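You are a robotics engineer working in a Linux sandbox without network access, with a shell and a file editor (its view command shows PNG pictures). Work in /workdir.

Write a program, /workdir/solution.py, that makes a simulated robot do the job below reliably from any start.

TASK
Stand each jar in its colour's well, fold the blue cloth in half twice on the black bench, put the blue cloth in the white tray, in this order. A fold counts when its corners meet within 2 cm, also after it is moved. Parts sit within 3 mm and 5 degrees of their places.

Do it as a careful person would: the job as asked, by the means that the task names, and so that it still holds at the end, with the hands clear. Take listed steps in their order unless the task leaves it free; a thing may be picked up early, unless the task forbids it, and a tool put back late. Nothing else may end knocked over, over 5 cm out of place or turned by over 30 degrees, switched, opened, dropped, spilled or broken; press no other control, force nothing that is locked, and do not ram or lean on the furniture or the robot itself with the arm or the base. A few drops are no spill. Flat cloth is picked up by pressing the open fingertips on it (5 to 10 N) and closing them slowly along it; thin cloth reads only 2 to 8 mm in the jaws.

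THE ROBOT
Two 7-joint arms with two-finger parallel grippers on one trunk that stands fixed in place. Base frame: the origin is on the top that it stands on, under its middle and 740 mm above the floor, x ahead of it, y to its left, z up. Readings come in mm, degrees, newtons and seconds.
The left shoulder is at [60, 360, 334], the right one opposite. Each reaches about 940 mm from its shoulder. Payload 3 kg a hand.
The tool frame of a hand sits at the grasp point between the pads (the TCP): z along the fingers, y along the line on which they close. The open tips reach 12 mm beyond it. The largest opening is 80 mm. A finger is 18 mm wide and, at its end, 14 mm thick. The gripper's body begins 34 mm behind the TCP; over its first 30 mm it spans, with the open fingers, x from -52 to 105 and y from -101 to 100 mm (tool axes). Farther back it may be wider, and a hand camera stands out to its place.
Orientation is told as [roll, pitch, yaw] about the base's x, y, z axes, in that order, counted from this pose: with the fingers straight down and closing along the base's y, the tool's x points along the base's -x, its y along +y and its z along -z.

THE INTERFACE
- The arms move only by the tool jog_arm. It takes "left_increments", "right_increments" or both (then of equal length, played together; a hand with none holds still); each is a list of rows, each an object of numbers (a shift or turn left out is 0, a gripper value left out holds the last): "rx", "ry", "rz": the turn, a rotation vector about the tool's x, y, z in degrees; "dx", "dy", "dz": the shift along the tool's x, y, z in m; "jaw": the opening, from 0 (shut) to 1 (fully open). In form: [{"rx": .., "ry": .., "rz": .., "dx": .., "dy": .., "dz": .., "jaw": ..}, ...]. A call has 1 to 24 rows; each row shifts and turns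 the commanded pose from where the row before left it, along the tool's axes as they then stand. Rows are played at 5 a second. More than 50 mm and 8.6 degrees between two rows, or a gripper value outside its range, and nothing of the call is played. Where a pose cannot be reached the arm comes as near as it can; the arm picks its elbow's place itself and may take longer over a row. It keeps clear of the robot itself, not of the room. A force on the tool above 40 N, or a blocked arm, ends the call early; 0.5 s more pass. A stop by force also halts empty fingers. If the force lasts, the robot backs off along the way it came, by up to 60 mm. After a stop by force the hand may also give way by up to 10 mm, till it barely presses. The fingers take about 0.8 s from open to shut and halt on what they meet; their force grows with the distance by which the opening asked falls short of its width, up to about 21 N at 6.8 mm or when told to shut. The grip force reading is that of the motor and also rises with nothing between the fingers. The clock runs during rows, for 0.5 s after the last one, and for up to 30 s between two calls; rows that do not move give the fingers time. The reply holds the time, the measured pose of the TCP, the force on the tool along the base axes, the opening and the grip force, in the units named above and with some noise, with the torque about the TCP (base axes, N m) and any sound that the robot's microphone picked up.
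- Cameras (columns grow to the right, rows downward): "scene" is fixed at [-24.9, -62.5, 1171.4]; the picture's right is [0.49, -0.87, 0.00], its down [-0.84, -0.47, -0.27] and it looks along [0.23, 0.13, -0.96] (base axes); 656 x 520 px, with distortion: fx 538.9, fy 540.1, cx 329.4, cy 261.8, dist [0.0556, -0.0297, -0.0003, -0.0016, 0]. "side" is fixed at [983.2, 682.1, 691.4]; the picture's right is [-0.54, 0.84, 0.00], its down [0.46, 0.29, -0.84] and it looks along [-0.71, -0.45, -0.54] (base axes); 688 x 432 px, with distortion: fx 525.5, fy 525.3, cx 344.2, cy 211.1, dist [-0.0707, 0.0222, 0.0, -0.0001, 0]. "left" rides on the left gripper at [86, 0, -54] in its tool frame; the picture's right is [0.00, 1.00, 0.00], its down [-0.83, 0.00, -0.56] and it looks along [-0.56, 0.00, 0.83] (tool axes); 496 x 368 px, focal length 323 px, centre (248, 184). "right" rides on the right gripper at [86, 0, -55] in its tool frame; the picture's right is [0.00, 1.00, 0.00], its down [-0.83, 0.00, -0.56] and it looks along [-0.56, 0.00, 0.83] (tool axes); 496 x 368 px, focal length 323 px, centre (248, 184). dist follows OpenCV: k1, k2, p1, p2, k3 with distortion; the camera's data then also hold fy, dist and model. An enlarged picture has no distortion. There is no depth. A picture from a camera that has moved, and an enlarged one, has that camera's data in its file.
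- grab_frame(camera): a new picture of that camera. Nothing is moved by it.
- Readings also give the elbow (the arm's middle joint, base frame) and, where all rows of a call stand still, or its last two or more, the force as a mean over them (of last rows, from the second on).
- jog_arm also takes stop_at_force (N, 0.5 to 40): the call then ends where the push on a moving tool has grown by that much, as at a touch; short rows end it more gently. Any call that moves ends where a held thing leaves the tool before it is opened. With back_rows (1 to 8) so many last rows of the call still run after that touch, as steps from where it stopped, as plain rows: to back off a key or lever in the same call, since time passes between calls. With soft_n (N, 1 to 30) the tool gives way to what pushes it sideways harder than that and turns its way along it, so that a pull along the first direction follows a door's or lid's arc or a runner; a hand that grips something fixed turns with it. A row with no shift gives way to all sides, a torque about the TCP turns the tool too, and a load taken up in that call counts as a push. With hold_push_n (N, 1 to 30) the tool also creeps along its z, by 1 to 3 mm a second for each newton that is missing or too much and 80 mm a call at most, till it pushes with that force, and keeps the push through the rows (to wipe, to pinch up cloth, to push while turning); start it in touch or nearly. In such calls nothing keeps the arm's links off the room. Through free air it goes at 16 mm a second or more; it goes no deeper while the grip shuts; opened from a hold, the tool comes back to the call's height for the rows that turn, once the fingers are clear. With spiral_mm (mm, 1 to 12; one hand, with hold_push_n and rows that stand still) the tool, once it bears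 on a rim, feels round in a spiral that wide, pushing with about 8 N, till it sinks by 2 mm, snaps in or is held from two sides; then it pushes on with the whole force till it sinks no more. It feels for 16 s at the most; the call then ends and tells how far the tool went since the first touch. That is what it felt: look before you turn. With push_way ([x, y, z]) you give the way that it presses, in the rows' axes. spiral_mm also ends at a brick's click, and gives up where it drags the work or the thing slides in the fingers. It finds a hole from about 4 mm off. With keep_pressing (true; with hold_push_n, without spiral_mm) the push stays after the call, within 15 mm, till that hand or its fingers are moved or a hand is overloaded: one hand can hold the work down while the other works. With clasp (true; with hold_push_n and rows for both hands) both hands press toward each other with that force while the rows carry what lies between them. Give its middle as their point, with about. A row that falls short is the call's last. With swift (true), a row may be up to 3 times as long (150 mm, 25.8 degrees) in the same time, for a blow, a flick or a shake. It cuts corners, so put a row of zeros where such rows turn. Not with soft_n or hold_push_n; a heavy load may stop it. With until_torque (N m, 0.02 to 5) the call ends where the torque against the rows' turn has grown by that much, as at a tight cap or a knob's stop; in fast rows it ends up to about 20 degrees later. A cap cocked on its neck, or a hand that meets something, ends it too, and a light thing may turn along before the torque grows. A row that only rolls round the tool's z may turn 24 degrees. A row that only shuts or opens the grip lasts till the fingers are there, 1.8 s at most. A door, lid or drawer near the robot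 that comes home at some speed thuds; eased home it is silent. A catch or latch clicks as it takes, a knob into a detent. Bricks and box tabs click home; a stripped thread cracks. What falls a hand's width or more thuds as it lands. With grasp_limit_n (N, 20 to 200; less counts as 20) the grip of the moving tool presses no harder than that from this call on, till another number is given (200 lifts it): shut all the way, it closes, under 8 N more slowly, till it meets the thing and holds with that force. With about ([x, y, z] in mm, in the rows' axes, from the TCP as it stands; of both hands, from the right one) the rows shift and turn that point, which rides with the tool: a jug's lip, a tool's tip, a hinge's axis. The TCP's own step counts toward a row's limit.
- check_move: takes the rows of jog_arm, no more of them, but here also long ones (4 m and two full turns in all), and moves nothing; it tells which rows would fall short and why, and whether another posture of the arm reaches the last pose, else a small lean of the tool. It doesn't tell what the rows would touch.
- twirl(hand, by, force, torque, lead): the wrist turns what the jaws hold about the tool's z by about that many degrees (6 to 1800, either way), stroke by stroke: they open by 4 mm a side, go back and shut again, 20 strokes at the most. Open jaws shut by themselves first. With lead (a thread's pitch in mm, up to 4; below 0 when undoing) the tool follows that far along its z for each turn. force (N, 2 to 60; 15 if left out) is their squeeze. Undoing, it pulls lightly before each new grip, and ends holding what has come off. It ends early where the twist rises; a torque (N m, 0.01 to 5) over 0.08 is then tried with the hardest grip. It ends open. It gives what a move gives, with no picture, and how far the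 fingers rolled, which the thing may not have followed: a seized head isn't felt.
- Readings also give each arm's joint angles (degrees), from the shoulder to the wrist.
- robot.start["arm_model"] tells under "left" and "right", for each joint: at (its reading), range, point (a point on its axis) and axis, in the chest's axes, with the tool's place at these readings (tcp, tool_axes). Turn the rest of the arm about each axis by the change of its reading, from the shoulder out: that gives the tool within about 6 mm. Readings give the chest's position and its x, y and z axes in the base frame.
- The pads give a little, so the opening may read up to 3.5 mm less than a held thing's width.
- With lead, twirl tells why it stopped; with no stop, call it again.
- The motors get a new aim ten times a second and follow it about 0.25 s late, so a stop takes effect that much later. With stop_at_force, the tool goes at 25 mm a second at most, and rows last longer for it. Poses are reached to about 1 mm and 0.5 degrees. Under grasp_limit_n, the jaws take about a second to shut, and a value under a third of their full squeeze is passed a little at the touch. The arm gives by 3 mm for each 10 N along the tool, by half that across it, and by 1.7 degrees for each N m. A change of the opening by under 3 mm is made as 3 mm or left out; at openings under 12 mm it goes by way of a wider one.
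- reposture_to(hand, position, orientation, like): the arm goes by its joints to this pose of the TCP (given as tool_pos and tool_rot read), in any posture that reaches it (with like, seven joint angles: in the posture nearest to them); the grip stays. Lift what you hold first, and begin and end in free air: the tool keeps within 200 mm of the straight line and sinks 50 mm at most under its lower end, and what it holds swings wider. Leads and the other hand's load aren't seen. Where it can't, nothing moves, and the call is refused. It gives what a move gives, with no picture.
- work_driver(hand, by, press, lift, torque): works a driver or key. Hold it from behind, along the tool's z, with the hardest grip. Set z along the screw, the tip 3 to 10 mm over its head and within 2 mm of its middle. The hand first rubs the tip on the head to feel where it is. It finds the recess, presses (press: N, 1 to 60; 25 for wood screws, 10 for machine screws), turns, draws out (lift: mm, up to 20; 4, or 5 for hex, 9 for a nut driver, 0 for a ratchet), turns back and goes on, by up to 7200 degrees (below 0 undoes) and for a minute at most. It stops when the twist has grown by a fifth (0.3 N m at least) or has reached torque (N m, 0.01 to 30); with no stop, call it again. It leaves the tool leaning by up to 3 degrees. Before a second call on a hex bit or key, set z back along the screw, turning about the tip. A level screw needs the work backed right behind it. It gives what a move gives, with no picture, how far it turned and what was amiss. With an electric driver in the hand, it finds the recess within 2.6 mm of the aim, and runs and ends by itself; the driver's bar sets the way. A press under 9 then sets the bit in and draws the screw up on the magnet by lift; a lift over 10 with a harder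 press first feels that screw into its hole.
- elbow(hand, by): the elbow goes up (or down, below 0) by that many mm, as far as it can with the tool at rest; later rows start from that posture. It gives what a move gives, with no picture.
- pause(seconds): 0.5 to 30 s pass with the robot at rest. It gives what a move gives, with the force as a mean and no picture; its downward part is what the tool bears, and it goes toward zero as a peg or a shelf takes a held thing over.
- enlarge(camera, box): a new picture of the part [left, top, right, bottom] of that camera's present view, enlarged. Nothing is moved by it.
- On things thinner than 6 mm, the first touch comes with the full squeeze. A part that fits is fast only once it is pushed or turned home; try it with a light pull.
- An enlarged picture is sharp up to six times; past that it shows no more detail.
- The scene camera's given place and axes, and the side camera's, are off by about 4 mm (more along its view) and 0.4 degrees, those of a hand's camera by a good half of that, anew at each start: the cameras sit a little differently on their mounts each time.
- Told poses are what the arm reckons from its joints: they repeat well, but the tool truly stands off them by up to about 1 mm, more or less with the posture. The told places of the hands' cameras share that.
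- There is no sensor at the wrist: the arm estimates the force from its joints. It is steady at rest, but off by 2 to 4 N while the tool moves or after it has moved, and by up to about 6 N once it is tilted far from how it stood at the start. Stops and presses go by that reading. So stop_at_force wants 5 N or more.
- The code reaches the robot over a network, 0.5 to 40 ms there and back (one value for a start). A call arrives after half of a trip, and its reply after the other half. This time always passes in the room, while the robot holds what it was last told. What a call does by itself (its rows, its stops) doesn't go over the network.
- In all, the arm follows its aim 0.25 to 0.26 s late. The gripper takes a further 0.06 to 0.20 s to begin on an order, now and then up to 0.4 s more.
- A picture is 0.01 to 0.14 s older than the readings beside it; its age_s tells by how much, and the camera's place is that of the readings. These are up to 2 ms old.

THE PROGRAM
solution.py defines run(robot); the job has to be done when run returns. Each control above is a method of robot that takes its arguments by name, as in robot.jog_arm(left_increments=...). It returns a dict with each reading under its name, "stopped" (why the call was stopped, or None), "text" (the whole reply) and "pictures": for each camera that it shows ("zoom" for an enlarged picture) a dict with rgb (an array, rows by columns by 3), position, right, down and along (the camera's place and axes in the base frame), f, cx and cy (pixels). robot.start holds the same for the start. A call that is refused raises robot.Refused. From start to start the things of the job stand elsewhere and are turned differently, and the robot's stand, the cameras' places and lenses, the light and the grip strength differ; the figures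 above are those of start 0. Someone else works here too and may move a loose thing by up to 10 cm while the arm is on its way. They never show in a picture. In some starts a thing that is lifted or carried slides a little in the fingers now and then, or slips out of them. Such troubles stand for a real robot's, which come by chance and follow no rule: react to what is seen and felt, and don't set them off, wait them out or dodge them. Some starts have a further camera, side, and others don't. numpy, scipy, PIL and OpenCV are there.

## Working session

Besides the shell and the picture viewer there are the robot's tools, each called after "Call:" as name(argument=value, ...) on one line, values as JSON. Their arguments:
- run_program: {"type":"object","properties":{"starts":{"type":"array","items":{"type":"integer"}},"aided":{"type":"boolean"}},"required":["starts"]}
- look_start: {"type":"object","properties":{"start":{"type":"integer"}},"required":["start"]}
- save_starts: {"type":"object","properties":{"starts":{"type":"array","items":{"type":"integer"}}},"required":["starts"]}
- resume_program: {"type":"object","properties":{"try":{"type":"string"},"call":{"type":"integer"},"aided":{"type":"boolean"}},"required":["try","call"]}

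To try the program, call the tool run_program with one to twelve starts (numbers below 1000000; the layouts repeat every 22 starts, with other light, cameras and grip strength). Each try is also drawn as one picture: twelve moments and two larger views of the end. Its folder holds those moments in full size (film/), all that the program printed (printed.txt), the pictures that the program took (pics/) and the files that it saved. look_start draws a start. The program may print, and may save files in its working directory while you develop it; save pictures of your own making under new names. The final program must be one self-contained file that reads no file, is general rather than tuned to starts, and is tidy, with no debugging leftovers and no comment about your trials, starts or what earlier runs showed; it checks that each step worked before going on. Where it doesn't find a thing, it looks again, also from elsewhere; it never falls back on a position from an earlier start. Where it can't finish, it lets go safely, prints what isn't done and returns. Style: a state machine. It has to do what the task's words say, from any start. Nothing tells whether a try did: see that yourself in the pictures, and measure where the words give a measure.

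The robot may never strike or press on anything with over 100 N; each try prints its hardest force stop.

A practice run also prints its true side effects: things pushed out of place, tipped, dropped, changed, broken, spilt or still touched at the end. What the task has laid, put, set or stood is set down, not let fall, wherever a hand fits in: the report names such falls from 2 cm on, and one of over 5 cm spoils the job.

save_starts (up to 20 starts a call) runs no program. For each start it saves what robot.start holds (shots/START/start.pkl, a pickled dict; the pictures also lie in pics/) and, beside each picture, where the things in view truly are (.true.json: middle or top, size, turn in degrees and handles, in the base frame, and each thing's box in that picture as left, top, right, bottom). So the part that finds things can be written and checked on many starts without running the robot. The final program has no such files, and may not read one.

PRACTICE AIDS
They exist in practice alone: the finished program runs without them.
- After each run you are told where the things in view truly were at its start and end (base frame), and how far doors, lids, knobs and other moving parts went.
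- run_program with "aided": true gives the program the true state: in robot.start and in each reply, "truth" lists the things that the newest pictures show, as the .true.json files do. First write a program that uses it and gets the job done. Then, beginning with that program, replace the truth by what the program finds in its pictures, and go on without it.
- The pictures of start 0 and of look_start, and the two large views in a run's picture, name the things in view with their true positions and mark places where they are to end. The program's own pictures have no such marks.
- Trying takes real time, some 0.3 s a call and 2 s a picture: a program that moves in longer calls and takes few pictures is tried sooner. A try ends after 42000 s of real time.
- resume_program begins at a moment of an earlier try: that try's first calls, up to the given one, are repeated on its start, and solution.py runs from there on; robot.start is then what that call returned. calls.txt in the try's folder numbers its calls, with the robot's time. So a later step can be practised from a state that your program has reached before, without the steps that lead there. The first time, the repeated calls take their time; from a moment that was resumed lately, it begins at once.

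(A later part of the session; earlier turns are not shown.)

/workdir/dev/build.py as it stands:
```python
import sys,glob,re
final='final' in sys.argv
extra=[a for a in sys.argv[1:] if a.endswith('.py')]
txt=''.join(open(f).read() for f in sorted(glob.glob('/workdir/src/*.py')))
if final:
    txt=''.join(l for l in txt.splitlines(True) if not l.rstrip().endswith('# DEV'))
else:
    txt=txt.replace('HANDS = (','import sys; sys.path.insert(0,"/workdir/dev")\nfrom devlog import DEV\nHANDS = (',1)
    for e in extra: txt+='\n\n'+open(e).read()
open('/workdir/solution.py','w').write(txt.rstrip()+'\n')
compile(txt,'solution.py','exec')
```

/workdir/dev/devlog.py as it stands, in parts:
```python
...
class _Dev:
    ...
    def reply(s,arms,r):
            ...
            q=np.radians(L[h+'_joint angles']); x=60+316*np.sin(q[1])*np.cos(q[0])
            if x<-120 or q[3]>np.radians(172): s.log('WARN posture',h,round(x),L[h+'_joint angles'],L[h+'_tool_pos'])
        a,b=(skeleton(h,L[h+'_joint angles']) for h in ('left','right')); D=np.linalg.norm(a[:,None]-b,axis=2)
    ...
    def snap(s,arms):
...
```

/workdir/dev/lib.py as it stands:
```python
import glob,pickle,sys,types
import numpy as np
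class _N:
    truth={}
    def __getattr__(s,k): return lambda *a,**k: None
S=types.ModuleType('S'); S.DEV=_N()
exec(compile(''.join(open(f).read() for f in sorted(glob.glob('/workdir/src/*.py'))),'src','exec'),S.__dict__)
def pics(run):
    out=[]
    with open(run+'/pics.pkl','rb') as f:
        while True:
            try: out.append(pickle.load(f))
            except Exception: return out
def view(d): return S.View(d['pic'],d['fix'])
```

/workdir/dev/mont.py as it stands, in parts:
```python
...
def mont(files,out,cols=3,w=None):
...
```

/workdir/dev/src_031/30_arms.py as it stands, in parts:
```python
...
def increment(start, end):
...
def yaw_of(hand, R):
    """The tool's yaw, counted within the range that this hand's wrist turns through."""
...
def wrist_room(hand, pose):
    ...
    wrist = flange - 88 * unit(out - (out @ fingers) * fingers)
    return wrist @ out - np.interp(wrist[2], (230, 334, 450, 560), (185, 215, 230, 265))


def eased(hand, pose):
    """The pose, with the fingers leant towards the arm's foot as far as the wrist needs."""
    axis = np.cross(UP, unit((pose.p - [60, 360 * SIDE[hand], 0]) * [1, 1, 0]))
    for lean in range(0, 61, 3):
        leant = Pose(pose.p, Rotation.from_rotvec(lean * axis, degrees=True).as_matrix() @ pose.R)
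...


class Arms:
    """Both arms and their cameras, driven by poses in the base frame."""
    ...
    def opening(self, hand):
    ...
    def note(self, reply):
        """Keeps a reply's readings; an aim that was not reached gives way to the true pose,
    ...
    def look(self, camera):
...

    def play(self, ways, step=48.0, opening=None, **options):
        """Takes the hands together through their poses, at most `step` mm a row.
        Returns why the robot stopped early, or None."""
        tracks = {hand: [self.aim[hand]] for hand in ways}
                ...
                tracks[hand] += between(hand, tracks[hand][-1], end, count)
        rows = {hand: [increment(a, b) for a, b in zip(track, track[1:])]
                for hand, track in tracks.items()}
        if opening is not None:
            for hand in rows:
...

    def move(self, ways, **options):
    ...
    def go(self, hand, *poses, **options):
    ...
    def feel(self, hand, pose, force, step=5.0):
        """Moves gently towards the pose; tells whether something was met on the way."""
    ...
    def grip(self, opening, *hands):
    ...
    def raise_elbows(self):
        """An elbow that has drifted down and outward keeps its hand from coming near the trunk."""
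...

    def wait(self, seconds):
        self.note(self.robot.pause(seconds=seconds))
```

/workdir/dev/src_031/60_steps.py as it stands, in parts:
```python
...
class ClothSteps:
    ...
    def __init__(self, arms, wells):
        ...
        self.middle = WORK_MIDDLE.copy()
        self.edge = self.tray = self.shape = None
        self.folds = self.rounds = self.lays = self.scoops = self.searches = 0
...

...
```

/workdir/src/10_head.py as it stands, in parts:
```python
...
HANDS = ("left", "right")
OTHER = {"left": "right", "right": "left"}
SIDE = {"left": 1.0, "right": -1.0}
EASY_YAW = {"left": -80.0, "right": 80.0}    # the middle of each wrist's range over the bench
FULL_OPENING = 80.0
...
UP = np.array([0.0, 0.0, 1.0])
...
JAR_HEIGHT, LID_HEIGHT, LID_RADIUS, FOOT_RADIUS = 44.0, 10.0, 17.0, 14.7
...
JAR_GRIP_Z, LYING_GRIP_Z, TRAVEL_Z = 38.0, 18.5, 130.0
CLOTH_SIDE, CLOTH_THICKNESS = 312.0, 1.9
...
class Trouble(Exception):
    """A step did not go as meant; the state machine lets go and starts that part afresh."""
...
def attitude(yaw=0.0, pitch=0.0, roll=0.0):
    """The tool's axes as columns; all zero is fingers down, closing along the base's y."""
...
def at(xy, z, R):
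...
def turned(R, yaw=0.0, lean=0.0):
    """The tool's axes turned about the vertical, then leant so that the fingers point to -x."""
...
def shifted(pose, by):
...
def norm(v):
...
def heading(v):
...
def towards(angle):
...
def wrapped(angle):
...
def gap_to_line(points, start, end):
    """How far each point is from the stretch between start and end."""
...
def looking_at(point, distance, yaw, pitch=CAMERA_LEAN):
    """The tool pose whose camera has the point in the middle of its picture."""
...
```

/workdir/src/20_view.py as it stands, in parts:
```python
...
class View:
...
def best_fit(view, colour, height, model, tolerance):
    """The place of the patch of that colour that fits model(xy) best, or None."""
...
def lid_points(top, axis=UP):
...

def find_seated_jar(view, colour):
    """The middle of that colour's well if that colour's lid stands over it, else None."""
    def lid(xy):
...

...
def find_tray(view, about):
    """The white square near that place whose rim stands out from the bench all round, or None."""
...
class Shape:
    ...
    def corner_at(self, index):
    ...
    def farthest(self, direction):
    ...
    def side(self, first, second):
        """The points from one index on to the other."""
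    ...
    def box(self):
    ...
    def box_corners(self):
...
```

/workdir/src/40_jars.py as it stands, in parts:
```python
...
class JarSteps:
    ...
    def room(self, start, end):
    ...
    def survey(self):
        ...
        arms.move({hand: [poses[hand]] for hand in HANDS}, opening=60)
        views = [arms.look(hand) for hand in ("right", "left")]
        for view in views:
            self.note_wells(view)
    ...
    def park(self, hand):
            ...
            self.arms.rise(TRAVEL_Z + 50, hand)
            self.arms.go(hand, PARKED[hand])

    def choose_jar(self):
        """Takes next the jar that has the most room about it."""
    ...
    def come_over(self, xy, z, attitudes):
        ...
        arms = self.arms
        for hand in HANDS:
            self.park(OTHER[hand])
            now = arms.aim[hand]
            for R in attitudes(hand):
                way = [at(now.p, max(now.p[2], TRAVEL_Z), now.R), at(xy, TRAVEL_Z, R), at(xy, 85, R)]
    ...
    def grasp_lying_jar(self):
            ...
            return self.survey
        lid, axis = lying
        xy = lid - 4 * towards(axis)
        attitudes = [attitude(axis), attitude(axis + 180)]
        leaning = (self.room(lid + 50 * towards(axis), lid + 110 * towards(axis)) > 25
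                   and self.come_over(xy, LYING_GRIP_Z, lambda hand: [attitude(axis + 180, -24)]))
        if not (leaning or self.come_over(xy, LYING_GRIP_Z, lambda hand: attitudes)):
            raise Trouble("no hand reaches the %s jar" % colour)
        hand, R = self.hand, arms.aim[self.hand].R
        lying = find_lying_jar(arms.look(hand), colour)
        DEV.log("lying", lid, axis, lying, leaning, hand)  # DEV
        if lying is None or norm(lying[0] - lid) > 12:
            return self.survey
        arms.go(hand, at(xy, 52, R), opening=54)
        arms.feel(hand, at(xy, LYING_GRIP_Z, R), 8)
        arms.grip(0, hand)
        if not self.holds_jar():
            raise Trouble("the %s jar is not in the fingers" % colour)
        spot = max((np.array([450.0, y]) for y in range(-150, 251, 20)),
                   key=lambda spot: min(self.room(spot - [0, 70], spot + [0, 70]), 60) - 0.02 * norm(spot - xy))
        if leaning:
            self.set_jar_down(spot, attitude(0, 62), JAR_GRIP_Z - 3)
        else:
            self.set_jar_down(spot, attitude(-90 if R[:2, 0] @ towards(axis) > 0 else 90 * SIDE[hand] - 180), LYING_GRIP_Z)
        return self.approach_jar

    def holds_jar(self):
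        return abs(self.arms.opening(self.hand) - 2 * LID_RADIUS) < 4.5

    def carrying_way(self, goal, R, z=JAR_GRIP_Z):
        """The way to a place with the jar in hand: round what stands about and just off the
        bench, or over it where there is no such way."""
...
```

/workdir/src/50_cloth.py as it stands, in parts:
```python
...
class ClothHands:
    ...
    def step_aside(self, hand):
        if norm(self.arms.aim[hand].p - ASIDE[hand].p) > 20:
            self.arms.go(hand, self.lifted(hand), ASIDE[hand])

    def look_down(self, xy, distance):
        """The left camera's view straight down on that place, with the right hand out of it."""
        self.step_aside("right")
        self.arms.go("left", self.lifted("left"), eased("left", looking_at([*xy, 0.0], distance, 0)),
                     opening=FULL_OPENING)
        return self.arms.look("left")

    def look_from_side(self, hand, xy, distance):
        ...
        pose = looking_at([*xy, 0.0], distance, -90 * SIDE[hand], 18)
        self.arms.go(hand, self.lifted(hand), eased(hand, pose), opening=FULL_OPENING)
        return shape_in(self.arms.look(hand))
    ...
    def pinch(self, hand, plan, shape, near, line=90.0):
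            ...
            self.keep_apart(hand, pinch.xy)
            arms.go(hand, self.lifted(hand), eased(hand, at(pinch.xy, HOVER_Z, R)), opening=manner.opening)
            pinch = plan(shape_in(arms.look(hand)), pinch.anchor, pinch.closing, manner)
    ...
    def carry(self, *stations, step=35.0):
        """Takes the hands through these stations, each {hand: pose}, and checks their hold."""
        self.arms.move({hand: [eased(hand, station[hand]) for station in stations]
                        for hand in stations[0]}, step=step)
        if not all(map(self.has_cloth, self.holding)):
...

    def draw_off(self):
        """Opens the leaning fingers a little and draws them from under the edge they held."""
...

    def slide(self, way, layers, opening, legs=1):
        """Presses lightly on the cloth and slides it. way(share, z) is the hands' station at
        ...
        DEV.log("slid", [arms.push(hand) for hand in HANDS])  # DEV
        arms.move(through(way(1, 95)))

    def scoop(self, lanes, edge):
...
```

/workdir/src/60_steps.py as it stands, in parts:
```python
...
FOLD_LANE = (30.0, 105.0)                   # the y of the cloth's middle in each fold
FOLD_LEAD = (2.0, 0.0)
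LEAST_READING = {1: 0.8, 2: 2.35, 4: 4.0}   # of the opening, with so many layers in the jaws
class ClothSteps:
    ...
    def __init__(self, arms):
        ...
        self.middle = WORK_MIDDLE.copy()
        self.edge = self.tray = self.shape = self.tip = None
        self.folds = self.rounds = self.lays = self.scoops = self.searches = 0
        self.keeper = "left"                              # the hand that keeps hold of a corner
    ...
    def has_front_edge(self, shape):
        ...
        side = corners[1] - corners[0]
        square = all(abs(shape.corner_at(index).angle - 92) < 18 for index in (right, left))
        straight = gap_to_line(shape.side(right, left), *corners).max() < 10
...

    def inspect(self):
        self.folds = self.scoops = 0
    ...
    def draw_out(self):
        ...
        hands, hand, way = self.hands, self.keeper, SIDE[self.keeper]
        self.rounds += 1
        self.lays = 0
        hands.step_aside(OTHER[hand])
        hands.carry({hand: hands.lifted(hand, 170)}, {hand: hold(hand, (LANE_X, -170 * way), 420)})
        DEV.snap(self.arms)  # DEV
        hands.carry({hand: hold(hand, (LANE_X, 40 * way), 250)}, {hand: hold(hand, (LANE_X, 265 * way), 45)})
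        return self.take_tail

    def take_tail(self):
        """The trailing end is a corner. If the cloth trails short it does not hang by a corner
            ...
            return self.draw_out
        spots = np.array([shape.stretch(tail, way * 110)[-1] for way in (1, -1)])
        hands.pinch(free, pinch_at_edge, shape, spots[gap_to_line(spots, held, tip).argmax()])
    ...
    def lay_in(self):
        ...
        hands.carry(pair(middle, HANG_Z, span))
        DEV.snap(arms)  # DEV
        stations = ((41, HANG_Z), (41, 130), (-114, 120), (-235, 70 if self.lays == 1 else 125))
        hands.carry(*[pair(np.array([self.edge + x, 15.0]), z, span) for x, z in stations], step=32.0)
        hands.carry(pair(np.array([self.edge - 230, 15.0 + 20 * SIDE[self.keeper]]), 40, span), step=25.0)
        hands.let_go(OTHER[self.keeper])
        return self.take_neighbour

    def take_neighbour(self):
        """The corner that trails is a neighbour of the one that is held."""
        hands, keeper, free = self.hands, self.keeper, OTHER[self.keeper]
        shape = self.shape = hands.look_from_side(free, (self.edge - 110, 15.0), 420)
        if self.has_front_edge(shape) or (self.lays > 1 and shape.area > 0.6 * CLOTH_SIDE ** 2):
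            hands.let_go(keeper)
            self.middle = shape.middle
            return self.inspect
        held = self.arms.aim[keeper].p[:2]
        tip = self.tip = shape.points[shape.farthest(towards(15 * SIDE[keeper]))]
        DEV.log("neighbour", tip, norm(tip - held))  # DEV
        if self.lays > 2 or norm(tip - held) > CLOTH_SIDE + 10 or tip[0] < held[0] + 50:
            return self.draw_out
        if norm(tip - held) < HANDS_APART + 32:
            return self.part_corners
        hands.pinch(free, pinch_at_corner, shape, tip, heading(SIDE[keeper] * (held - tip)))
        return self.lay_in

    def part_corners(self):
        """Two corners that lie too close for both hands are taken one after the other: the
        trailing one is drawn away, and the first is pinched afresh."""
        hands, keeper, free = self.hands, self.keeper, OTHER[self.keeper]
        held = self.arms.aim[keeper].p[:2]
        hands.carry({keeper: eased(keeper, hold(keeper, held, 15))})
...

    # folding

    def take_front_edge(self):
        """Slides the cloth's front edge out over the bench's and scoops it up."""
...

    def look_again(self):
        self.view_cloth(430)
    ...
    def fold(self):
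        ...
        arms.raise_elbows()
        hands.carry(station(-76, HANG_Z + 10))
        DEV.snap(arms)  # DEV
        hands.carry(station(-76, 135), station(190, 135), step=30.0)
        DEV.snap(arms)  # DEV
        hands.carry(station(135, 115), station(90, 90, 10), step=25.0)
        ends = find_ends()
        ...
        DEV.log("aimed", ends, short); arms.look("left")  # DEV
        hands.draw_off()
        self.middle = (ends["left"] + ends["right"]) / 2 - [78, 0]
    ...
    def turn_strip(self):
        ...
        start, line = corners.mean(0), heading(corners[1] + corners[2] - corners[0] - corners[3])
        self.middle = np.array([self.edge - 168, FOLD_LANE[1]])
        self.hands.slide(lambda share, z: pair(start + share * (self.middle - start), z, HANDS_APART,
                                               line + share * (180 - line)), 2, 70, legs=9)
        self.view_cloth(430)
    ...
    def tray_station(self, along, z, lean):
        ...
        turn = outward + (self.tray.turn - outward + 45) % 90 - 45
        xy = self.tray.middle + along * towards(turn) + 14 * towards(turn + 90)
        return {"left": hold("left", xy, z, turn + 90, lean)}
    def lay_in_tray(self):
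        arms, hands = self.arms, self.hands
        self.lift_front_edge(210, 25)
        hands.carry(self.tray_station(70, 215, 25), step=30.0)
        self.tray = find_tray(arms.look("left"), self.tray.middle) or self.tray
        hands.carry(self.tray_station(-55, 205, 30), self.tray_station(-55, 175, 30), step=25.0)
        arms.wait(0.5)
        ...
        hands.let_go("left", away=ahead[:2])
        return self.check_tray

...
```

```bash
cd /workdir; grep -n -B14 -A1 "left the tool" runs/032_start8/log.txt | head -17 | sed 's/ R \[.*q\[[^]]*\]//; s/ q\[[^]]*\]//' | cut -c1-170; grep -B3 "left the tool" runs/032_start4/log.txt | head -4 | sed 's/ R \[.*q\[[^]]*\]//; s/ q\[[^]]*\]//' | cut -c1-170;  grep -A12 "STATE grasp_lying" runs/032_start4/log.txt | sed -n 14,22p | sed 's/ R \[.*q\[[^]]*\]//' | cut -c1-170; grep -m1 -B3 SHORT runs/032_start4/log.txt | cut -c1-330; python3 - <<'EOF'
import sys; sys.path.insert(0,'/workdir/dev')
from lib import *; from mont import mont
import re
ims=[]
for s in (4,8):
    d=f'/workdir/runs/032_start{s}'; P=pics(d); st=None; c=0
    for l in open(d+'/log.txt'):
        if l.startswith('STATE'): st=l.split()[1]
        m=re.match(r'  pic (\d+)',l)
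        if m and st=='grasp_lying_jar' and c<(4 if s==4 else 2): ims.append(P[int(m[1])]['pic']['rgb'][...,::-1].copy()); c+=1
mont(ims,'/workdir/view/m.png',3,400)
EOF
```

```text
93-  t72.1 (2s) L [194,-210,130][0,0,-120] F[0,0,1] o45.8 
94-  pic 21 left
95-released purple {'green', 'purple', 'red'} {'yellow': array([306.1,  77. ])} {'rough paste jar': ([196.0, -209.0, 28.0], 0), 'coarse paste jar': ([196.0, -150.0, 28.0]
96-STATE choose_jar
97-STATE approach_jar
98-  t75.3 (9s) L [306,76,85][0,0,-105] F[1,0,1] o59.8 
99-STATE grasp_jar
100-  pic 22 left
101-  t76.2 (4s) L [304,78,62][0,0,-105] F[1,-1,2] o59.8 
102-  t77.7 (4s) L [305,78,37][0,0,-105] F[1,-1,2] o59.8 
103-  pic 23 left
104-grasp yellow [304.9  78.4] [305.4  80.1] False
105-  t79.4 (7s) L [305,78,37][0,0,-105] F[1,-1,2] o33.5 
106-STATE carry_jar
107:  t82.0 (10s) L [196,-89,75][0,0,-120] F[0,0,1] o9.6 stopped in row 12 (left hand): the held thing left the tool; the commanded pose is now the measured one
108:TROUBLE a move ended early: stopped in row 12 (left hand): the held thing left the tool; the commanded pose is now the measured one
109-STATE recover
grasp purple [246.4  73.2] [246.   74.3] False
  t87.6 (21s) L [246,74,38][0,0,-150] F[-1,1,0] o33.1 
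STATE carry_jar
  t90.3 (19s) L [274,-131,93][0,0,-131] F[0,1,-2] o0.0 stopped in row 9 (left hand): the held thing left the tool; the commanded pose is now the measured one
--
STATE grasp_lying_jar
  pic 32 left
  t125.2 (14s) L [450,-34,132][0,-22,80] F[1,1,-2] o59.8 q[99,38,-53,115,16,56,118] 
  t126.2 (3s) L [450,-33,85][0,-24,88] F[0,3,-1] o59.8 q[105,57,-62,110,36,63,114] 
  pic 33 left
lying [449.7 -37.2] -91.99999999999999 None True left
STATE survey
  t127.2 (4s) L [450,-33,179][0,-24,88] F[0,0,-2] o59.8 q[112,53,-73,110,33,72,113] 
STATE grasp_jar
  pic 43 left
  t171.3 (5s) L [448,-44,159][0,18,-105] F[1,1,-1] o59.8 q[164,-78,-91,111,-82,102,-12] R [489,-599,400][0,0,0] F[0,2,0] o60.1 q[8,-15,-34,122,-9,70,-22]  left hand out of reach, approached as far as the arm can=row 3 (row 3: joint 1 at its end (1 is at the shoulder); short by 31.0 mm and 7.0 degrees)
SHORT 3 ['clock: 171.3', 'left hand out of reach, approached as far as the arm can: row 3 (row 3: joint 1 at its end (1 is at the shoulder); short by 31.0 mm and 7.0 degrees)', "left joints allow a turn about the tool's z of: [190.0, -130.0]"]
```

View /workdir/view/m.png

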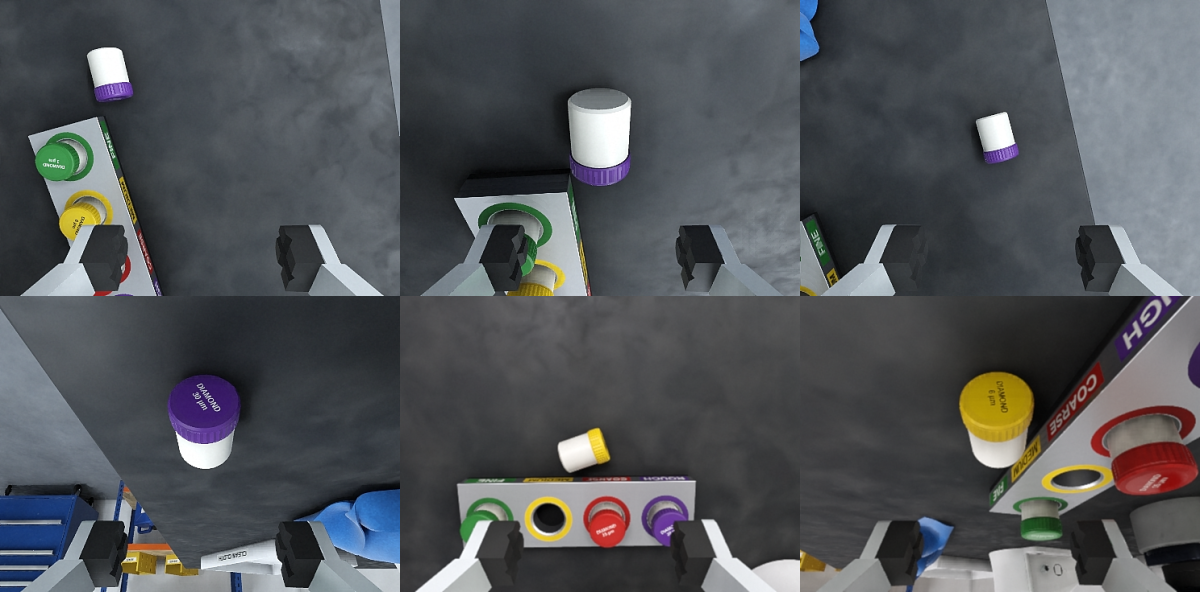

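```bash
cd /workdir; for d in runs/032_start{0,1,5,6,7,9,11,12}; do awk -v d=$(basename $d | sed 's/032_start/s/') '/^STATE/{st=$2; n=0} /^WARN posture/{if(n<1)print d,st,$0; n++}' $d/log.txt; done | sed 's/WARN posture //; s/\.[0-9]//g; s/, /,/g'; grep -B7 -m1 "arm was blocked" runs/032_start12/log.txt | grep "^  t" | sed 's/L \[.*\] R/R/; s/, /,/g' | cut -c1-220; python3 - <<'EOF'
import pickle
m=pickle.load(open('/workdir/shots/0/start.pkl','rb'))['arm_model']
print(m['left']['range'])
EOF
```

```text
s0 pick_up left -6 [20,-12,24,172,11,32,-86] [259,186,105]
s0 lay_in left 43 [3,-3,40,172,10,10,-57] [293,165,81]
s0 part_corners left -27 [3,-16,41,172,26,25,-71] [298,185,117]
s1 part_corners left -9 [0,-12,35,173,21,21,-49] [310,221,104]
s5 lay_in left 45 [6,-2,35,172,7,10,-54] [295,165,82]
s5 part_corners left -127 [-6,-36,57,163,20,53,-62] [299,173,191]
s5 recover left -126 [-6,-36,56,163,20,53,-63] [300,174,191]
s5 lay_in left 68 [-78,7,103,172,-38,12,-27] [296,183,81]
s5 recover left 66 [-58,2,88,173,-19,6,-41] [297,191,70]
s5 draw_out left 66 [-58,2,87,173,-19,6,-41] [298,191,70]
s6 pick_up left -20 [19,-15,34,173,17,32,-26] [235,171,106]
s6 lay_in left -130 [-17,-39,72,167,59,44,-89] [296,155,142]
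s6 part_corners right 22 [55,-12,-20,172,-12,19,-42] [296,-165,116]
s7 lay_in left 31 [-10,-5,55,173,25,10,-69] [294,185,81]
s7 part_corners right 21 [58,-13,-26,173,-17,19,-40] [298,-174,117]
s7 lay_in right 82 [42,5,-3,172,9,2,-60] [298,-189,51]
s7 take_neighbour right 83 [41,5,-3,172,9,1,-61] [298,-189,52]
s7 draw_out right 83 [41,5,-3,172,9,1,-60] [298,-189,52]
s9 lay_in left 48 [13,-2,28,172,5,9,-53] [294,160,81]
s11 pick_up left 16 [28,-9,13,173,8,15,-106] [295,165,105]
s11 lay_in left 25 [-15,-6,61,173,31,10,-74] [293,188,81]
s12 calibrate right -125 [16,-37,15,155,29,92,88] [217,-155,311]
s12 lay_in left 27 [-1,-6,38,173,13,17,-66] [296,209,81]
s12 part_corners right -158 [147,55,-94,165,70,61,-102] [299,-199,117]
s12 recover right -205 [151,71,-102,162,53,74,-95] [312,-214,190]
s12 lay_in left 43 [16,-3,23,173,6,9,-56] [294,176,81]
s12 take_neighbour left 91 [18,5,7,172,-28,2,-35] [299,197,51]
  t248.1 (16s) R [519,-478,361][0,0,90] F[0,1,-1] o44.0 q[94,33,-118,128,31,72,-128] stopped in row 5 (left hand): the force on the tool changed by as much as was asked; the commanded pose now lies on the row's line,as f
  t248.8 (8s) R [519,-478,361][0,0,90] F[0,1,-1] o44.0 q[94,33,-118,128,31,72,-128] 
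  t258.3 (104s) R [519,-478,361][0,0,90] F[0,1,-1] o44.0 q[94,33,-118,128,31,72,-128] 
  t259.8 (16s) R [519,-478,361][0,0,90] F[1,1,-1] o44.0 q[94,33,-118,128,31,72,-128] 
  t261.0 (15s) R [519,-478,361][0,0,90] F[0,1,0] o44.0 q[94,33,-118,128,31,72,-128] 
  t265.0 (40s) R [312,-214,191][0,18,89] F[1,-2,-1] o79.9 q[152,72,-103,162,54,74,-95] stopped in row 10 (right hand): the arm was blocked (upper arm on something outside); the commanded pose is now the measured one the 
[[-164.0, 164.0], [-99.0, 99.0], [-164.0, 164.0], [6.0, 174.0], [-164.0, 164.0], [-33.0, 179.0], [-209.0, 119.0]]
```

```bash
cd /workdir; python3 - <<'EOF'
def edit(p,*pairs):
    s=open(p).read()
    for old,new in pairs:
        if isinstance(old,tuple):
            a=s.index(old[0]); b=s.index(old[1],a); s=s[:a]+new+s[b:]
        else:
            assert old in s,old
            s=s.replace(old,new,1)
    open(p,'w').write(s)
import inspect
open('dev/ed.py','w').write('''def edit(p,*pairs):
    p='/workdir/src/'+p; s=open(p).read()
    for old,new in pairs:
        if isinstance(old,tuple):
            a=s.index(old[0]); b=s.index(old[1],a) if old[1] else len(s); s=s[:a]+new+s[b:]
        else:
            assert old in s,old
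            s=s.replace(old,new,1)
    open(p,'w').write(s)
''')
edit('src/30_arms.py',
("(185, 215, 230, 265)","(198, 226, 240, 272)"),
("    def wait(self",'''    def untwist(self, hand):
        """Brings an arm whose upper part has wound itself up back to its plain posture. The
        hand ends where it is, and must be in free air."""
        if abs(self.readings[hand + "_joint angles"][2]) > 40:
            now = self.aim[hand]
            swing = -SIDE[hand] * heading(now.p - [60, 360 * SIDE[hand], 0])
            like = [swing, 0, 0, 135, 0, 45, swing + SIDE[hand] * yaw_of(hand, now.R)]
            try:
                self.note(self.robot.reposture_to(hand=hand, position=self.readings[hand + "_tool_pos"],
                                                  orientation=self.readings[hand + "_tool_rot"], like=like))
                DEV.log("untwisted", hand, self.readings[hand + "_joint angles"], like)  # DEV
            except self.robot.Refused as refusal:
                DEV.log("WARN untwist refused", refusal)  # DEV
                self.raise_elbows()

    def wait(self'''))
edit('src/20_view.py',
("def find_seated_jar",'''def find_lying_lid(view, colour, axis):
    """The middle of that colour's lid if its jar lies with that heading from foot to lid."""
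    along = np.append(towards(axis), 0.0)
    return best_fit(view, colour, LID_RADIUS,
                    lambda xy: lid_points([*xy, LID_RADIUS] + LID_HEIGHT / 2 * along, along), 1.5)


def find_seated_jar'''))
edit('src/40_jars.py',
("            self.arms.go(hand, PARKED[hand])\n","            self.arms.go(hand, PARKED[hand])\n            self.arms.untwist(hand)\n"),
("        views = [arms.look(hand) for hand in (\"right\", \"left\")]\n","        for hand in HANDS:\n            arms.untwist(hand)\n        views = [arms.look(hand) for hand in (\"right\", \"left\")]\n"),
(("        lid, axis = lying\n","    def holds_jar"),'''        lid, axis = lying
        xy = lid - 4 * towards(axis)

        def easy(hand, *yaws):
            return [yaw for yaw in yaws if abs(wrapped(yaw - EASY_YAW[hand])) <= 91]

        leaning = (self.room(lid + 50 * towards(axis), lid + 110 * towards(axis)) > 25 and self.come_over(
            xy, LYING_GRIP_Z, lambda hand: [attitude(yaw, -24) for yaw in easy(hand, axis + 180) if hand == "left"]))
        if not (leaning or self.come_over(xy, LYING_GRIP_Z, lambda hand: map(attitude, easy(hand, axis, axis + 180)))):
            raise Trouble("no hand reaches the %s jar" % colour)
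        hand, R = self.hand, arms.aim[self.hand].R
        seen = find_lying_lid(arms.look(hand), colour, axis)
        DEV.log("lying", lid, axis, seen, leaning, hand)  # DEV
        if seen is None or norm(seen - lid) > 12:
            return self.survey
        xy = seen - 3 * towards(axis)
        arms.go(hand, at(xy, 52, R), opening=54)
        arms.feel(hand, at(xy, LYING_GRIP_Z, R), 8)
        arms.grip(0, hand)
        if not self.holds_jar():
            raise Trouble("the %s jar is not in the fingers" % colour)
        spot = max((np.array([450.0, y]) for y in range(-150, 251, 20)),
                   key=lambda spot: min(self.room(spot - [110, 0], spot), 60) - 0.02 * norm(spot - xy))
        if leaning:
            self.set_jar_down(spot, attitude(0, 62), JAR_GRIP_Z - 3)
        else:
            self.set_jar_down(spot, turned(R, 175 - axis), LYING_GRIP_Z)
        return self.approach_jar

'''))
edit('src/50_cloth.py',
("            self.arms.go(hand, self.lifted(hand), ASIDE[hand])\n","            self.arms.go(hand, self.lifted(hand), ASIDE[hand])\n            self.arms.untwist(hand)\n"),
("                     opening=FULL_OPENING)\n        return self.arms.look(\"left\")","                     opening=FULL_OPENING)\n        self.arms.untwist(\"left\")\n        return self.arms.look(\"left\")"),
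("        arms.move(through(way(1, 95)))\n","        arms.move(through(way(1, 45)))\n"),
(("    def draw_off","    def slide"),'''    def draw_off(self, shift, *hands):
        """Opens leaning fingers a little and draws them from under the edge they held."""
        self.arms.grip(16, *hands)
        self.holding.clear()
        for by, step in ((shift, 9.0), (80 * UP, 30.0)):
            self.arms.move({hand: [shifted(self.arms.aim[hand], by)] for hand in hands}, step=step)

'''))
edit('src/60_steps.py',
("self.edge = self.tray = self.shape = self.tip = None","self.edge = self.tray = self.shape = None"),
("self.folds = self.rounds = self.lays","self.folds = self.swaps = self.lays"),
("        self.rounds += 1\n",""),
("        DEV.snap(self.arms)  # DEV\n        hands.carry({hand: hold(hand, (LANE_X, 40","        self.arms.untwist(hand)\n        hands.carry({hand: hold(hand, (LANE_X, 40"),
(("        square = all(","    def inspect"),'''        square = all(abs(shape.corner_at(index).angle - 94) < 20 for index in (right, left))
        bow = gap_to_line(shape.side(right, left), *corners).max()
        placed = np.all(np.abs(corners - [self.edge - 60, 20]) < (95, 250))
        DEV.log("inspect", norm(side), square, round(bow), placed, round(shape.area / 973))  # DEV
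        return (square and bow < 28 and placed and abs(norm(side) - CLOTH_SIDE - 3) < 14
                and shape.area > 0.5 * CLOTH_SIDE ** 2)

'''),
(("    def take_tail","        spots = np"),'''    def change_hands(self, shape, corner):
        """Lets go of the cloth and takes it by that corner with the other hand."""
        self.hands.let_go(self.keeper)
        self.hands.step_aside(self.keeper)
        self.keeper = OTHER[self.keeper]
        self.hands.pinch(self.keeper, pinch_at_corner, shape, corner)
        return self.draw_out

    def take_tail(self):
        """The trailing end is a corner. If the cloth trails short or is thick in the jaws it does
        not hang by a corner yet, and the free hand takes over; else it takes an edge beside it."""
        hands, keeper, free = self.hands, self.keeper, OTHER[self.keeper]
        shape = hands.look_from_side(free, (LANE_X, 30 * SIDE[free]), 340)
        tail = shape.farthest(towards(90 * SIDE[free]))
        held, tip = self.arms.aim[keeper].p[:2], shape.points[tail]
        DEV.log("trails", norm(tip - held))  # DEV
        if norm(tip - held) < 300 or (self.arms.opening(keeper) > 3.6 and self.swaps < 2):
            self.swaps += 1
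            return self.change_hands(shape, tip)
        self.swaps = 0
'''),
(("        DEV.snap(arms)  # DEV\n        stations","    # folding"),'''        DEV.snap(arms)  # DEV
        if self.lays == 1:
            inward = ((-40, 110), (-150, 42), (-238, 36))
        else:
            inward = ((-114, 125), (-228, 130), (-222, 40))
            self.keeper = OTHER[self.keeper]
        hands.carry(*[pair(np.array([self.edge + x, 15.0]), z, span) for x, z in ((45, HANG_Z), (45, 130), *inward)],
                    step=30.0)
        hands.let_go(OTHER[self.keeper])
        return self.take_neighbour

    def take_neighbour(self):
        """The corner that trails is a neighbour of the one that is held."""
        hands, keeper, free = self.hands, self.keeper, OTHER[self.keeper]
        shape = hands.look_from_side(free, (self.edge - 110, 15.0), 420)
        if self.has_front_edge(shape) or (self.lays > 1 and shape.area > 0.6 * CLOTH_SIDE ** 2):
            hands.let_go(keeper)
            self.middle = shape.middle
            return self.inspect
        held = self.arms.aim[keeper].p[:2]
        tip = shape.points[shape.farthest(towards(15 * SIDE[keeper]))]
        DEV.log("neighbour", tip, norm(tip - held))  # DEV
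        if self.lays > 1 or norm(tip - held) > CLOTH_SIDE + 10 or tip[0] < held[0] + 50:
            return self.draw_out
        if norm(tip - held) < HANDS_APART + 20:
            return self.change_hands(shape, tip)
        hands.pinch(free, pinch_at_corner, shape, tip, heading(SIDE[keeper] * (held - tip)))
        return self.lay_in

'''),
(("    def take_front_edge","    def look_again"),'''    def front_points(self):
        """Where on the cloth's front edge each hand is to scoop it up."""
        right, left = self.shape.box_corners()[:2]
        front = self.shape.side(*self.shape.box()[:2])
        lanes = ({"left": left[1] - INSET, "right": right[1] + INSET} if self.folds < 2
                 else {"left": left[1] - PACKET_INSET})
        return {hand: np.array([np.median(front[np.argsort(np.abs(front[:, 1] - y))[:9], 0]), y])
                for hand, y in lanes.items()}

    def take_front_edge(self):
        """Slides the cloth's front edge out over the bench's and scoops it up. An edge that is
        askew, or that droops and hides its length, is first drawn back and looked at again."""
        hands, layers = self.hands, 2 ** self.folds
        points = self.front_points()
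        DEV.log("front", points)  # DEV
        self.scoops += 1
        if self.scoops > 4:
            return self.pick_up
        middle = np.mean(list(points.values()), 0)
        line = heading(points["left"] - points["right"]) if layers == 1 else 90.0
        overhang = OVERHANG + (6 if layers == 4 else 0)
        drooping = max(xy[0] for xy in points.values()) > self.edge + (4 if layers == 1 else overhang + 6)
        unsure = drooping or abs(line - 90) > 8
        shift = min(self.edge - 30 - middle[0], -35 * drooping) if unsure else self.edge + overhang - middle[0]
        if layers == 1:
            span = norm(points["left"] - points["right"])
            points = {hand: middle + [shift, SIDE[hand] * span / 2] for hand in HANDS}

            def way(share, z):
                now = line + share * (90 - line)
                return pair(middle + [share * shift, 0] + 60 * towards(now + 90), z, span - 20, now)
        else:
            points = {hand: xy + [shift, 0] for hand, xy in points.items()}

            def way(share, z):
                return {"left": hold("left", (middle[0] - 65 + share * shift, self.shape.middle[1]), z)}

        if unsure or abs(shift) > 3:
            hands.slide(way, layers, 30, legs=3)
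        if unsure:
            return self.look_again
        self.lanes = {hand: xy[1] for hand, xy in points.items()}
        self.overhangs = {hand: xy[0] - self.edge for hand, xy in points.items()}
        hands.scoop(self.lanes, self.edge)
        if min(map(self.arms.opening, self.lanes)) < LEAST_READING[layers]:
            hands.let_go(*self.lanes, away=(40.0, 0.0))
            return self.look_again
        return self.fold if self.folds < 2 else self.lay_in_tray

'''),
('''        hands.carry(station(-76, HANG_Z + 10))
        DEV.snap(arms)  # DEV
        hands.carry(station(-76, 135), station(190, 135), step=30.0)
        DEV.snap(arms)  # DEV
''','''        hands.carry(station(-82, HANG_Z + 10), step=15.0)
        arms.wait(1.0)
        hands.carry(station(-82, 135), station(190, 135), step=25.0)
'''),
("hands.draw_off()","hands.draw_off(np.array([36.0, 0.0, 3.0]), *HANDS)"),
("np.array([self.edge - 168, FOLD_LANE[1]])","np.array([self.edge - 162, FOLD_LANE[1]])"),
("z, HANDS_APART,\n","z, HANDS_APART + 30,\n"),
("FOLD_LEAD =","PACKET_INSET = 34.0\nFOLD_LEAD ="),
("+ 14 * towards(turn + 90)","+ 0.7 * (CLOTH_SIDE / 4 - PACKET_INSET) * towards(turn + 90)"),
(("        hands.carry(self.tray_station(-55, 205","        return self.check_tray"),'''        hands.carry(self.tray_station(-80, 200, 30), step=20.0)
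        arms.wait(0.5)
        DEV.snap(arms)  # DEV
        hands.carry(self.tray_station(-85, 155, 30), self.tray_station(-50, 115, 30), step=15.0)
        DEV.snap(arms)  # DEV
        hands.carry(self.tray_station(12, 55, 29), self.tray_station(50, 26, 28), step=12.0)
        DEV.snap(arms); arms.look("left")  # DEV
        hands.draw_off(self.tray_station(70, 48, 28)["left"].p - arms.aim["left"].p, "left")
'''))
EOF
cat > dev/x6.py <<'EOF'
def run(robot):
    import json
    cfg = json.load(open("/workdir/dev/cfg.json"))
    arms = Arms(robot); arms.fix = {h: np.array(f) for h, f in cfg["fix"].items()}
    cloth = ClothSteps(arms); cloth.edge = 529.5; cloth.folds = cfg["folds"]; cloth.middle = np.array(cfg["middle"], float)
    DEV.limit = arms.readings["clock"] + cfg.get("limit", 0)
    work(robot, cloth, getattr(cloth, cfg["state"]), 60)
EOF
cat > dev/cfg.py <<'EOF'
# cfg.py RUN STATE_IN_LOG k STATE folds x y [limit]: writes cfg.json, prints the jog_arm call before the k-th such state
import sys,re,json,glob; sys.path.insert(0,'/workdir/dev')
from lib import *
a=sys.argv[1:]; d='/workdir/runs/'+a[0]; fix={}
for p in pics(d):
    if p['cam'] in('left','right'): fix[p['cam']]=list(map(float,p['fix']))
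k=int(a[2]); t=0
for l in open(d+'/log.txt'):
    m=re.match(r'  t([\d.]+)',l)
    if m: t=float(m[1])
    if l.strip()=='STATE '+a[1]:
        k-=1
        if k==0: break
c=[l.split() for l in open(d+'/calls.txt')]
print(t,[x for x in c if abs(float(x[1])-t)<0.15 and x[3]=='jog_arm'])
json.dump(dict(fix=fix,state=a[3],folds=int(a[4]),middle=[float(a[5]),float(a[6])],limit=float(a[7]) if len(a)>7 else 0),open('/workdir/dev/cfg.json','w'))
EOF
sed -i '/part_corners\|C.keeper=/d' dev/mock.py; python3 dev/build.py && python3 dev/mock.py && grep -c . /tmp/mk/log.txt; python3 dev/cfg.py 032_start1 look_for_tray 1 look_for_tray 2 420 110; python3 dev/build.py dev/x6.py
```

```text
112
350.9 [['253', '350.9', 's', 'jog_arm']]
```

Call:
resume_program(try="032_start1", call=253, aided=true)

```text
start 1: the program ran to its end; ended at 402 s after 32 calls; force stops 0; side effects: none; picture: runs/033_start1/film.png
truly, at the start (base frame, mm): rough paste jar middle [262.0, -353.0, 22.0], turned -28.0 degrees; coarse paste jar middle [475.0, -121.0, 22.0], turned -122.0 degrees; medium paste jar middle [258.0, 77.0, 22.0], turned -80.0 degrees; fine paste jar middle [428.0, -6.0, 22.0], turned 133.0 degrees; blue cloth middle [354.0, 193.0, 21.0], its own corners [[333.0, 72.0, 1.0], [316.0, 200.0, 1.0], [420.0, 287.0, 1.0], [416.0, 233.0, 49.0]], 22% lying open; black bench top [150.0, 200.0, 0.0], turned 90.0 degrees; tray top [295.0, 574.0, 4.0], turned 59.0 degrees
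truly, at the end (base frame, mm): rough paste jar middle [196.0, -209.0, 28.0], turned -28.0 degrees; coarse paste jar middle [196.0, -150.0, 28.0], turned -137.0 degrees; medium paste jar middle [196.0, -90.0, 28.0], turned -45.0 degrees; fine paste jar middle [196.0, -30.0, 28.0], turned 118.0 degrees; blue cloth middle [280.0, 580.0, 18.0], its own corners [[294.0, 675.0, 5.0], [287.0, 670.0, 10.0], [286.0, 668.0, 12.0], [286.0, 675.0, 5.0]], 21% lying open; black bench top [150.0, 200.0, 0.0], turned 90.0 degrees; tray top [295.0, 574.0, 4.0], turned 59.0 degrees; white tray middle [295.0, 574.0, 15.0], turned 59.0 degrees
```

```bash
cd /workdir; cat > dev/f.sh <<'EOF'
#!/bin/bash
# corner story from the first take_front_edge on
awk '/STATE (take_front_edge|look_for_tray)/{f=1} f' /workdir/runs/$1/log.txt | grep -E '^(STATE|TROUBLE|scooped|folded|in tray|SHORT|WARN|untw|  pic [0-9]* [a-z]* \[)' | sed 's/array(//g; s/np.float64(//g; s/, /,/g; s/\(\.[0-9]\)[0-9]*/\1/g' | cut -c1-${2:-110}
EOF
chmod +x dev/f.sh; dev/f.sh 033_start1; python3 dev/w2.py 033 3 500 1 lay_in_tray:0:1:2:3:4,check_tray:0
```

```text
STATE look_for_tray
untwisted left [-50.8,-16.2,28.2,124.8,-6.4,100.7,-25.2] [-26.3,0,0,135,0,45,-26.3]
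  pic 0 left [[491,187,2],[484,191,6],[487,189,7],[484,192,1]] 25.0 0.2
STATE look_again
untwisted left [-1.6,6.6,28.2,109.0,11.8,95.9,25.3] [31.9,0,0,135,0,45,31.9]
STATE take_front_edge
scooped [4.4]
STATE lay_in_tray
  pic 2 left [[289,673,235],[284,673,233],[286,672,236],[284,676,229]] 236.0 0.1
  pic 3 scene [[215,545,219],[209,544,217],[212,544,221],[210,547,213]] 221.0 0.1
  pic 4 scene [[231,571,134],[225,570,132],[227,570,135],[225,573,128]] 135.0 0.1
  pic 5 scene [[278,655,46],[272,655,43],[276,654,47],[280,663,34]] 50.0 0.1
STATE check_tray
  pic 7 left [[294,675,5],[287,670,10],[286,668,12],[286,675,5]] 48.0 0.2
folded? [-15.3   7.4] 0.8
in tray -27.5 False
```

View /workdir/view/m.png

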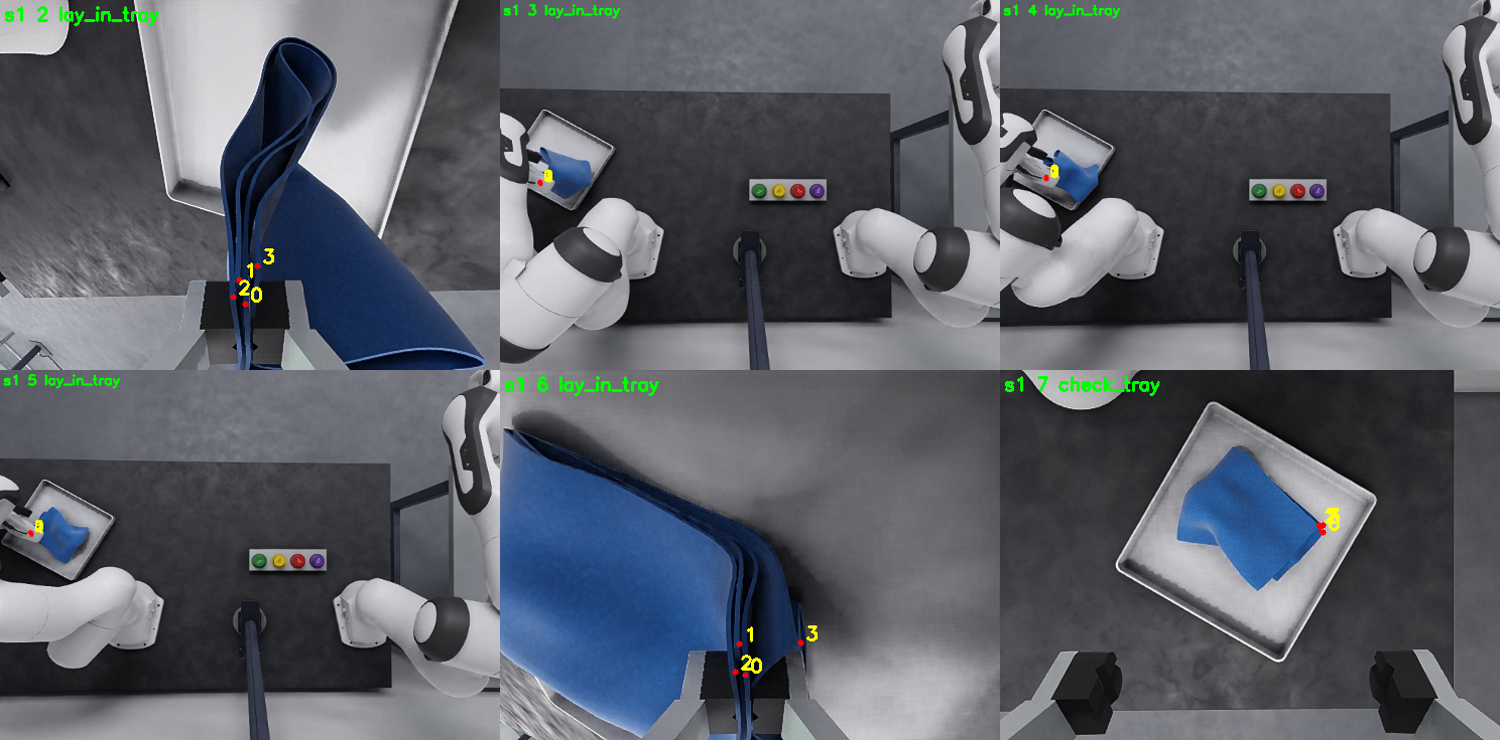

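```bash
cd /workdir; python3 - <<'EOF'
import sys; sys.path.insert(0,'dev')
from ed import edit
edit('60_steps.py',
(("        self.lift_front_edge(210, 25)","        hands.draw_off(self.tray_station"),'''        hands.carry(*[{"left": hold("left", (self.edge - back, self.lanes["left"]), z, 90, lean)}
                      for back, z, lean in ((15, 60, 25), (60, 115, -15), (85, 170, -30), (85, 225, -30))], step=20.0)
        DEV.snap(arms); arms.look("left")  # DEV
        hands.carry(self.tray_station(70, 225, -10), step=25.0)
        self.tray = find_tray(arms.look("left"), self.tray.middle) or self.tray
        hands.carry(self.tray_station(-80, 205, 0), step=20.0)
        arms.wait(0.5)
        arms.look("left")  # DEV
        hands.carry(self.tray_station(-85, 175, 0), self.tray_station(-45, 120, 10), step=15.0)
        DEV.snap(arms)  # DEV
        hands.carry(self.tray_station(15, 60, 22), self.tray_station(52, 26, 28), step=12.0)
        DEV.snap(arms)  # DEV
'''))
EOF
python3 dev/build.py dev/x6.py
```

```text
(no output)
```

Call:
resume_program(try="032_start1", call=253, aided=true)

```text
start 1: the program ran to its end; ended at 388 s after 23 calls; force stops 0; side effects: pk cloth is still touched; picture: runs/034_start1/film.png
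truly, at the start (base frame, mm): rough paste jar middle [262.0, -353.0, 22.0], turned -28.0 degrees; coarse paste jar middle [475.0, -121.0, 22.0], turned -122.0 degrees; medium paste jar middle [258.0, 77.0, 22.0], turned -80.0 degrees; fine paste jar middle [428.0, -6.0, 22.0], turned 133.0 degrees; blue cloth middle [354.0, 193.0, 21.0], its own corners [[333.0, 72.0, 1.0], [316.0, 200.0, 1.0], [420.0, 287.0, 1.0], [416.0, 233.0, 49.0]], 22% lying open; black bench top [150.0, 200.0, 0.0], turned 90.0 degrees; tray top [295.0, 574.0, 4.0], turned 59.0 degrees
truly, at the end (base frame, mm): rough paste jar middle [196.0, -209.0, 28.0], turned -28.0 degrees; coarse paste jar middle [196.0, -150.0, 28.0], turned -137.0 degrees; medium paste jar middle [196.0, -90.0, 28.0], turned -45.0 degrees; fine paste jar middle [196.0, -30.0, 28.0], turned 118.0 degrees; blue cloth middle [393.0, 352.0, 155.0], its own corners [[365.0, 392.0, 244.0], [364.0, 396.0, 240.0], [363.0, 394.0, 243.0], [368.0, 399.0, 240.0]], 12% lying open; black bench top [150.0, 200.0, 0.0], turned 90.0 degrees; tray top [295.0, 574.0, 4.0], turned 59.0 degrees; white tray middle [295.0, 574.0, 15.0], turned 59.0 degrees
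```

```bash
cd /workdir; dev/f.sh 034_start1 | tail -9; python3 dev/w2.py 034 3 420 1 lay_in_tray:1:2:3:4:5,check_tray:0
```

```text
  pic 2 scene [[433,183,243],[434,188,239],[432,186,241],[438,188,239]] 243.0 0.1
WARN posture left -147 [39.0,-57.3,-48.8,173.8,-69.5,52.7,-17.6] [378.2,372.8,234.5]
SHORT 21 ['clock: 385.8',"left hand out of reach,approached as far as the arm can: row 10 (row 10: the arm wou
TROUBLE a move ended early: fell short
STATE recover
WARN posture left -147 [39.0,-57.4,-48.8,173.9,-69.5,52.6,-17.6] [378.4,372.5,234.6]
WARN posture left -147 [39.0,-57.4,-48.8,173.8,-69.5,52.6,-17.6] [378.4,372.5,234.6]
WARN posture left -147 [39.0,-57.4,-48.8,173.8,-69.5,52.6,-17.6] [378.4,372.5,234.6]
STATE draw_out
```

View /workdir/view/m.png

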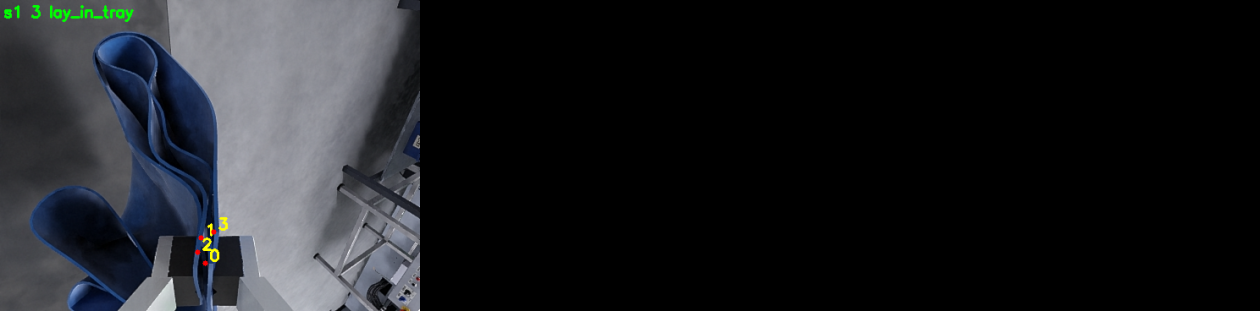

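```bash
cd /workdir; python3 - <<'EOF'
import sys; sys.path.insert(0,'dev')
from ed import edit
edit('30_arms.py',
("    def play(self, ways, step=48.0, opening=None, **options):\n        \"\"\"Takes the hands together through their poses, at most `step` mm a row.\n        Returns",
 "    def play(self, ways, step=48.0, opening=None, ease=False, **options):\n        \"\"\"Takes the hands together through their poses, at most `step` mm a row; with `ease`\n        they lean where their wrists need it. Returns"),
("        rows = {hand: [increment(a, b) for a, b in zip(track, track[1:])]\n                for hand, track in tracks.items()}\n",
'''        if ease:
            leant = {hand: [eased(hand, pose) for pose in track[1:]] for hand, track in tracks.items()}
            return self.play(leant, step + 0.5, opening, **options)
        rows = {hand: [increment(a, b) for a, b in zip(track, track[1:])]
                for hand, track in tracks.items()}
'''),
("    for lean in range(0, 61, 3):","    for lean in np.arange(0.0, 61.0, 1.5):"))
edit('50_cloth.py',
("self.arms.go(hand, self.lifted(hand), ASIDE[hand])","self.arms.go(hand, self.lifted(hand), ASIDE[hand], ease=True)"),
('''self.arms.go("left", self.lifted("left"), eased("left", looking_at([*xy, 0.0], distance, 0)),
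                     opening=FULL_OPENING)''','''self.arms.go("left", self.lifted("left"), looking_at([*xy, 0.0], distance, 0), opening=FULL_OPENING, ease=True)'''),
("self.lifted(hand), eased(hand, pose), opening=FULL_OPENING)","self.lifted(hand), pose, opening=FULL_OPENING, ease=True)"),
("eased(hand, at(pinch.xy, HOVER_Z, R)), opening=manner.opening)","at(pinch.xy, HOVER_Z, R), opening=manner.opening, ease=True)"),
('''        self.arms.move({hand: [eased(hand, station[hand]) for station in stations]
                        for hand in stations[0]}, step=step)''','''        self.arms.move(through(*stations), step=step, ease=True)'''))
edit('60_steps.py',
("        hands.carry(self.tray_station(70, 225, -10), step=25.0)","        hands.carry({\"left\": hold(\"left\", (490, 380), 225, 90, -10)}, self.tray_station(70, 225, 0), step=25.0)"))
EOF
python3 dev/build.py; python3 dev/mock.py; python3 dev/build.py dev/x6.py
```

```text
(no output)
```

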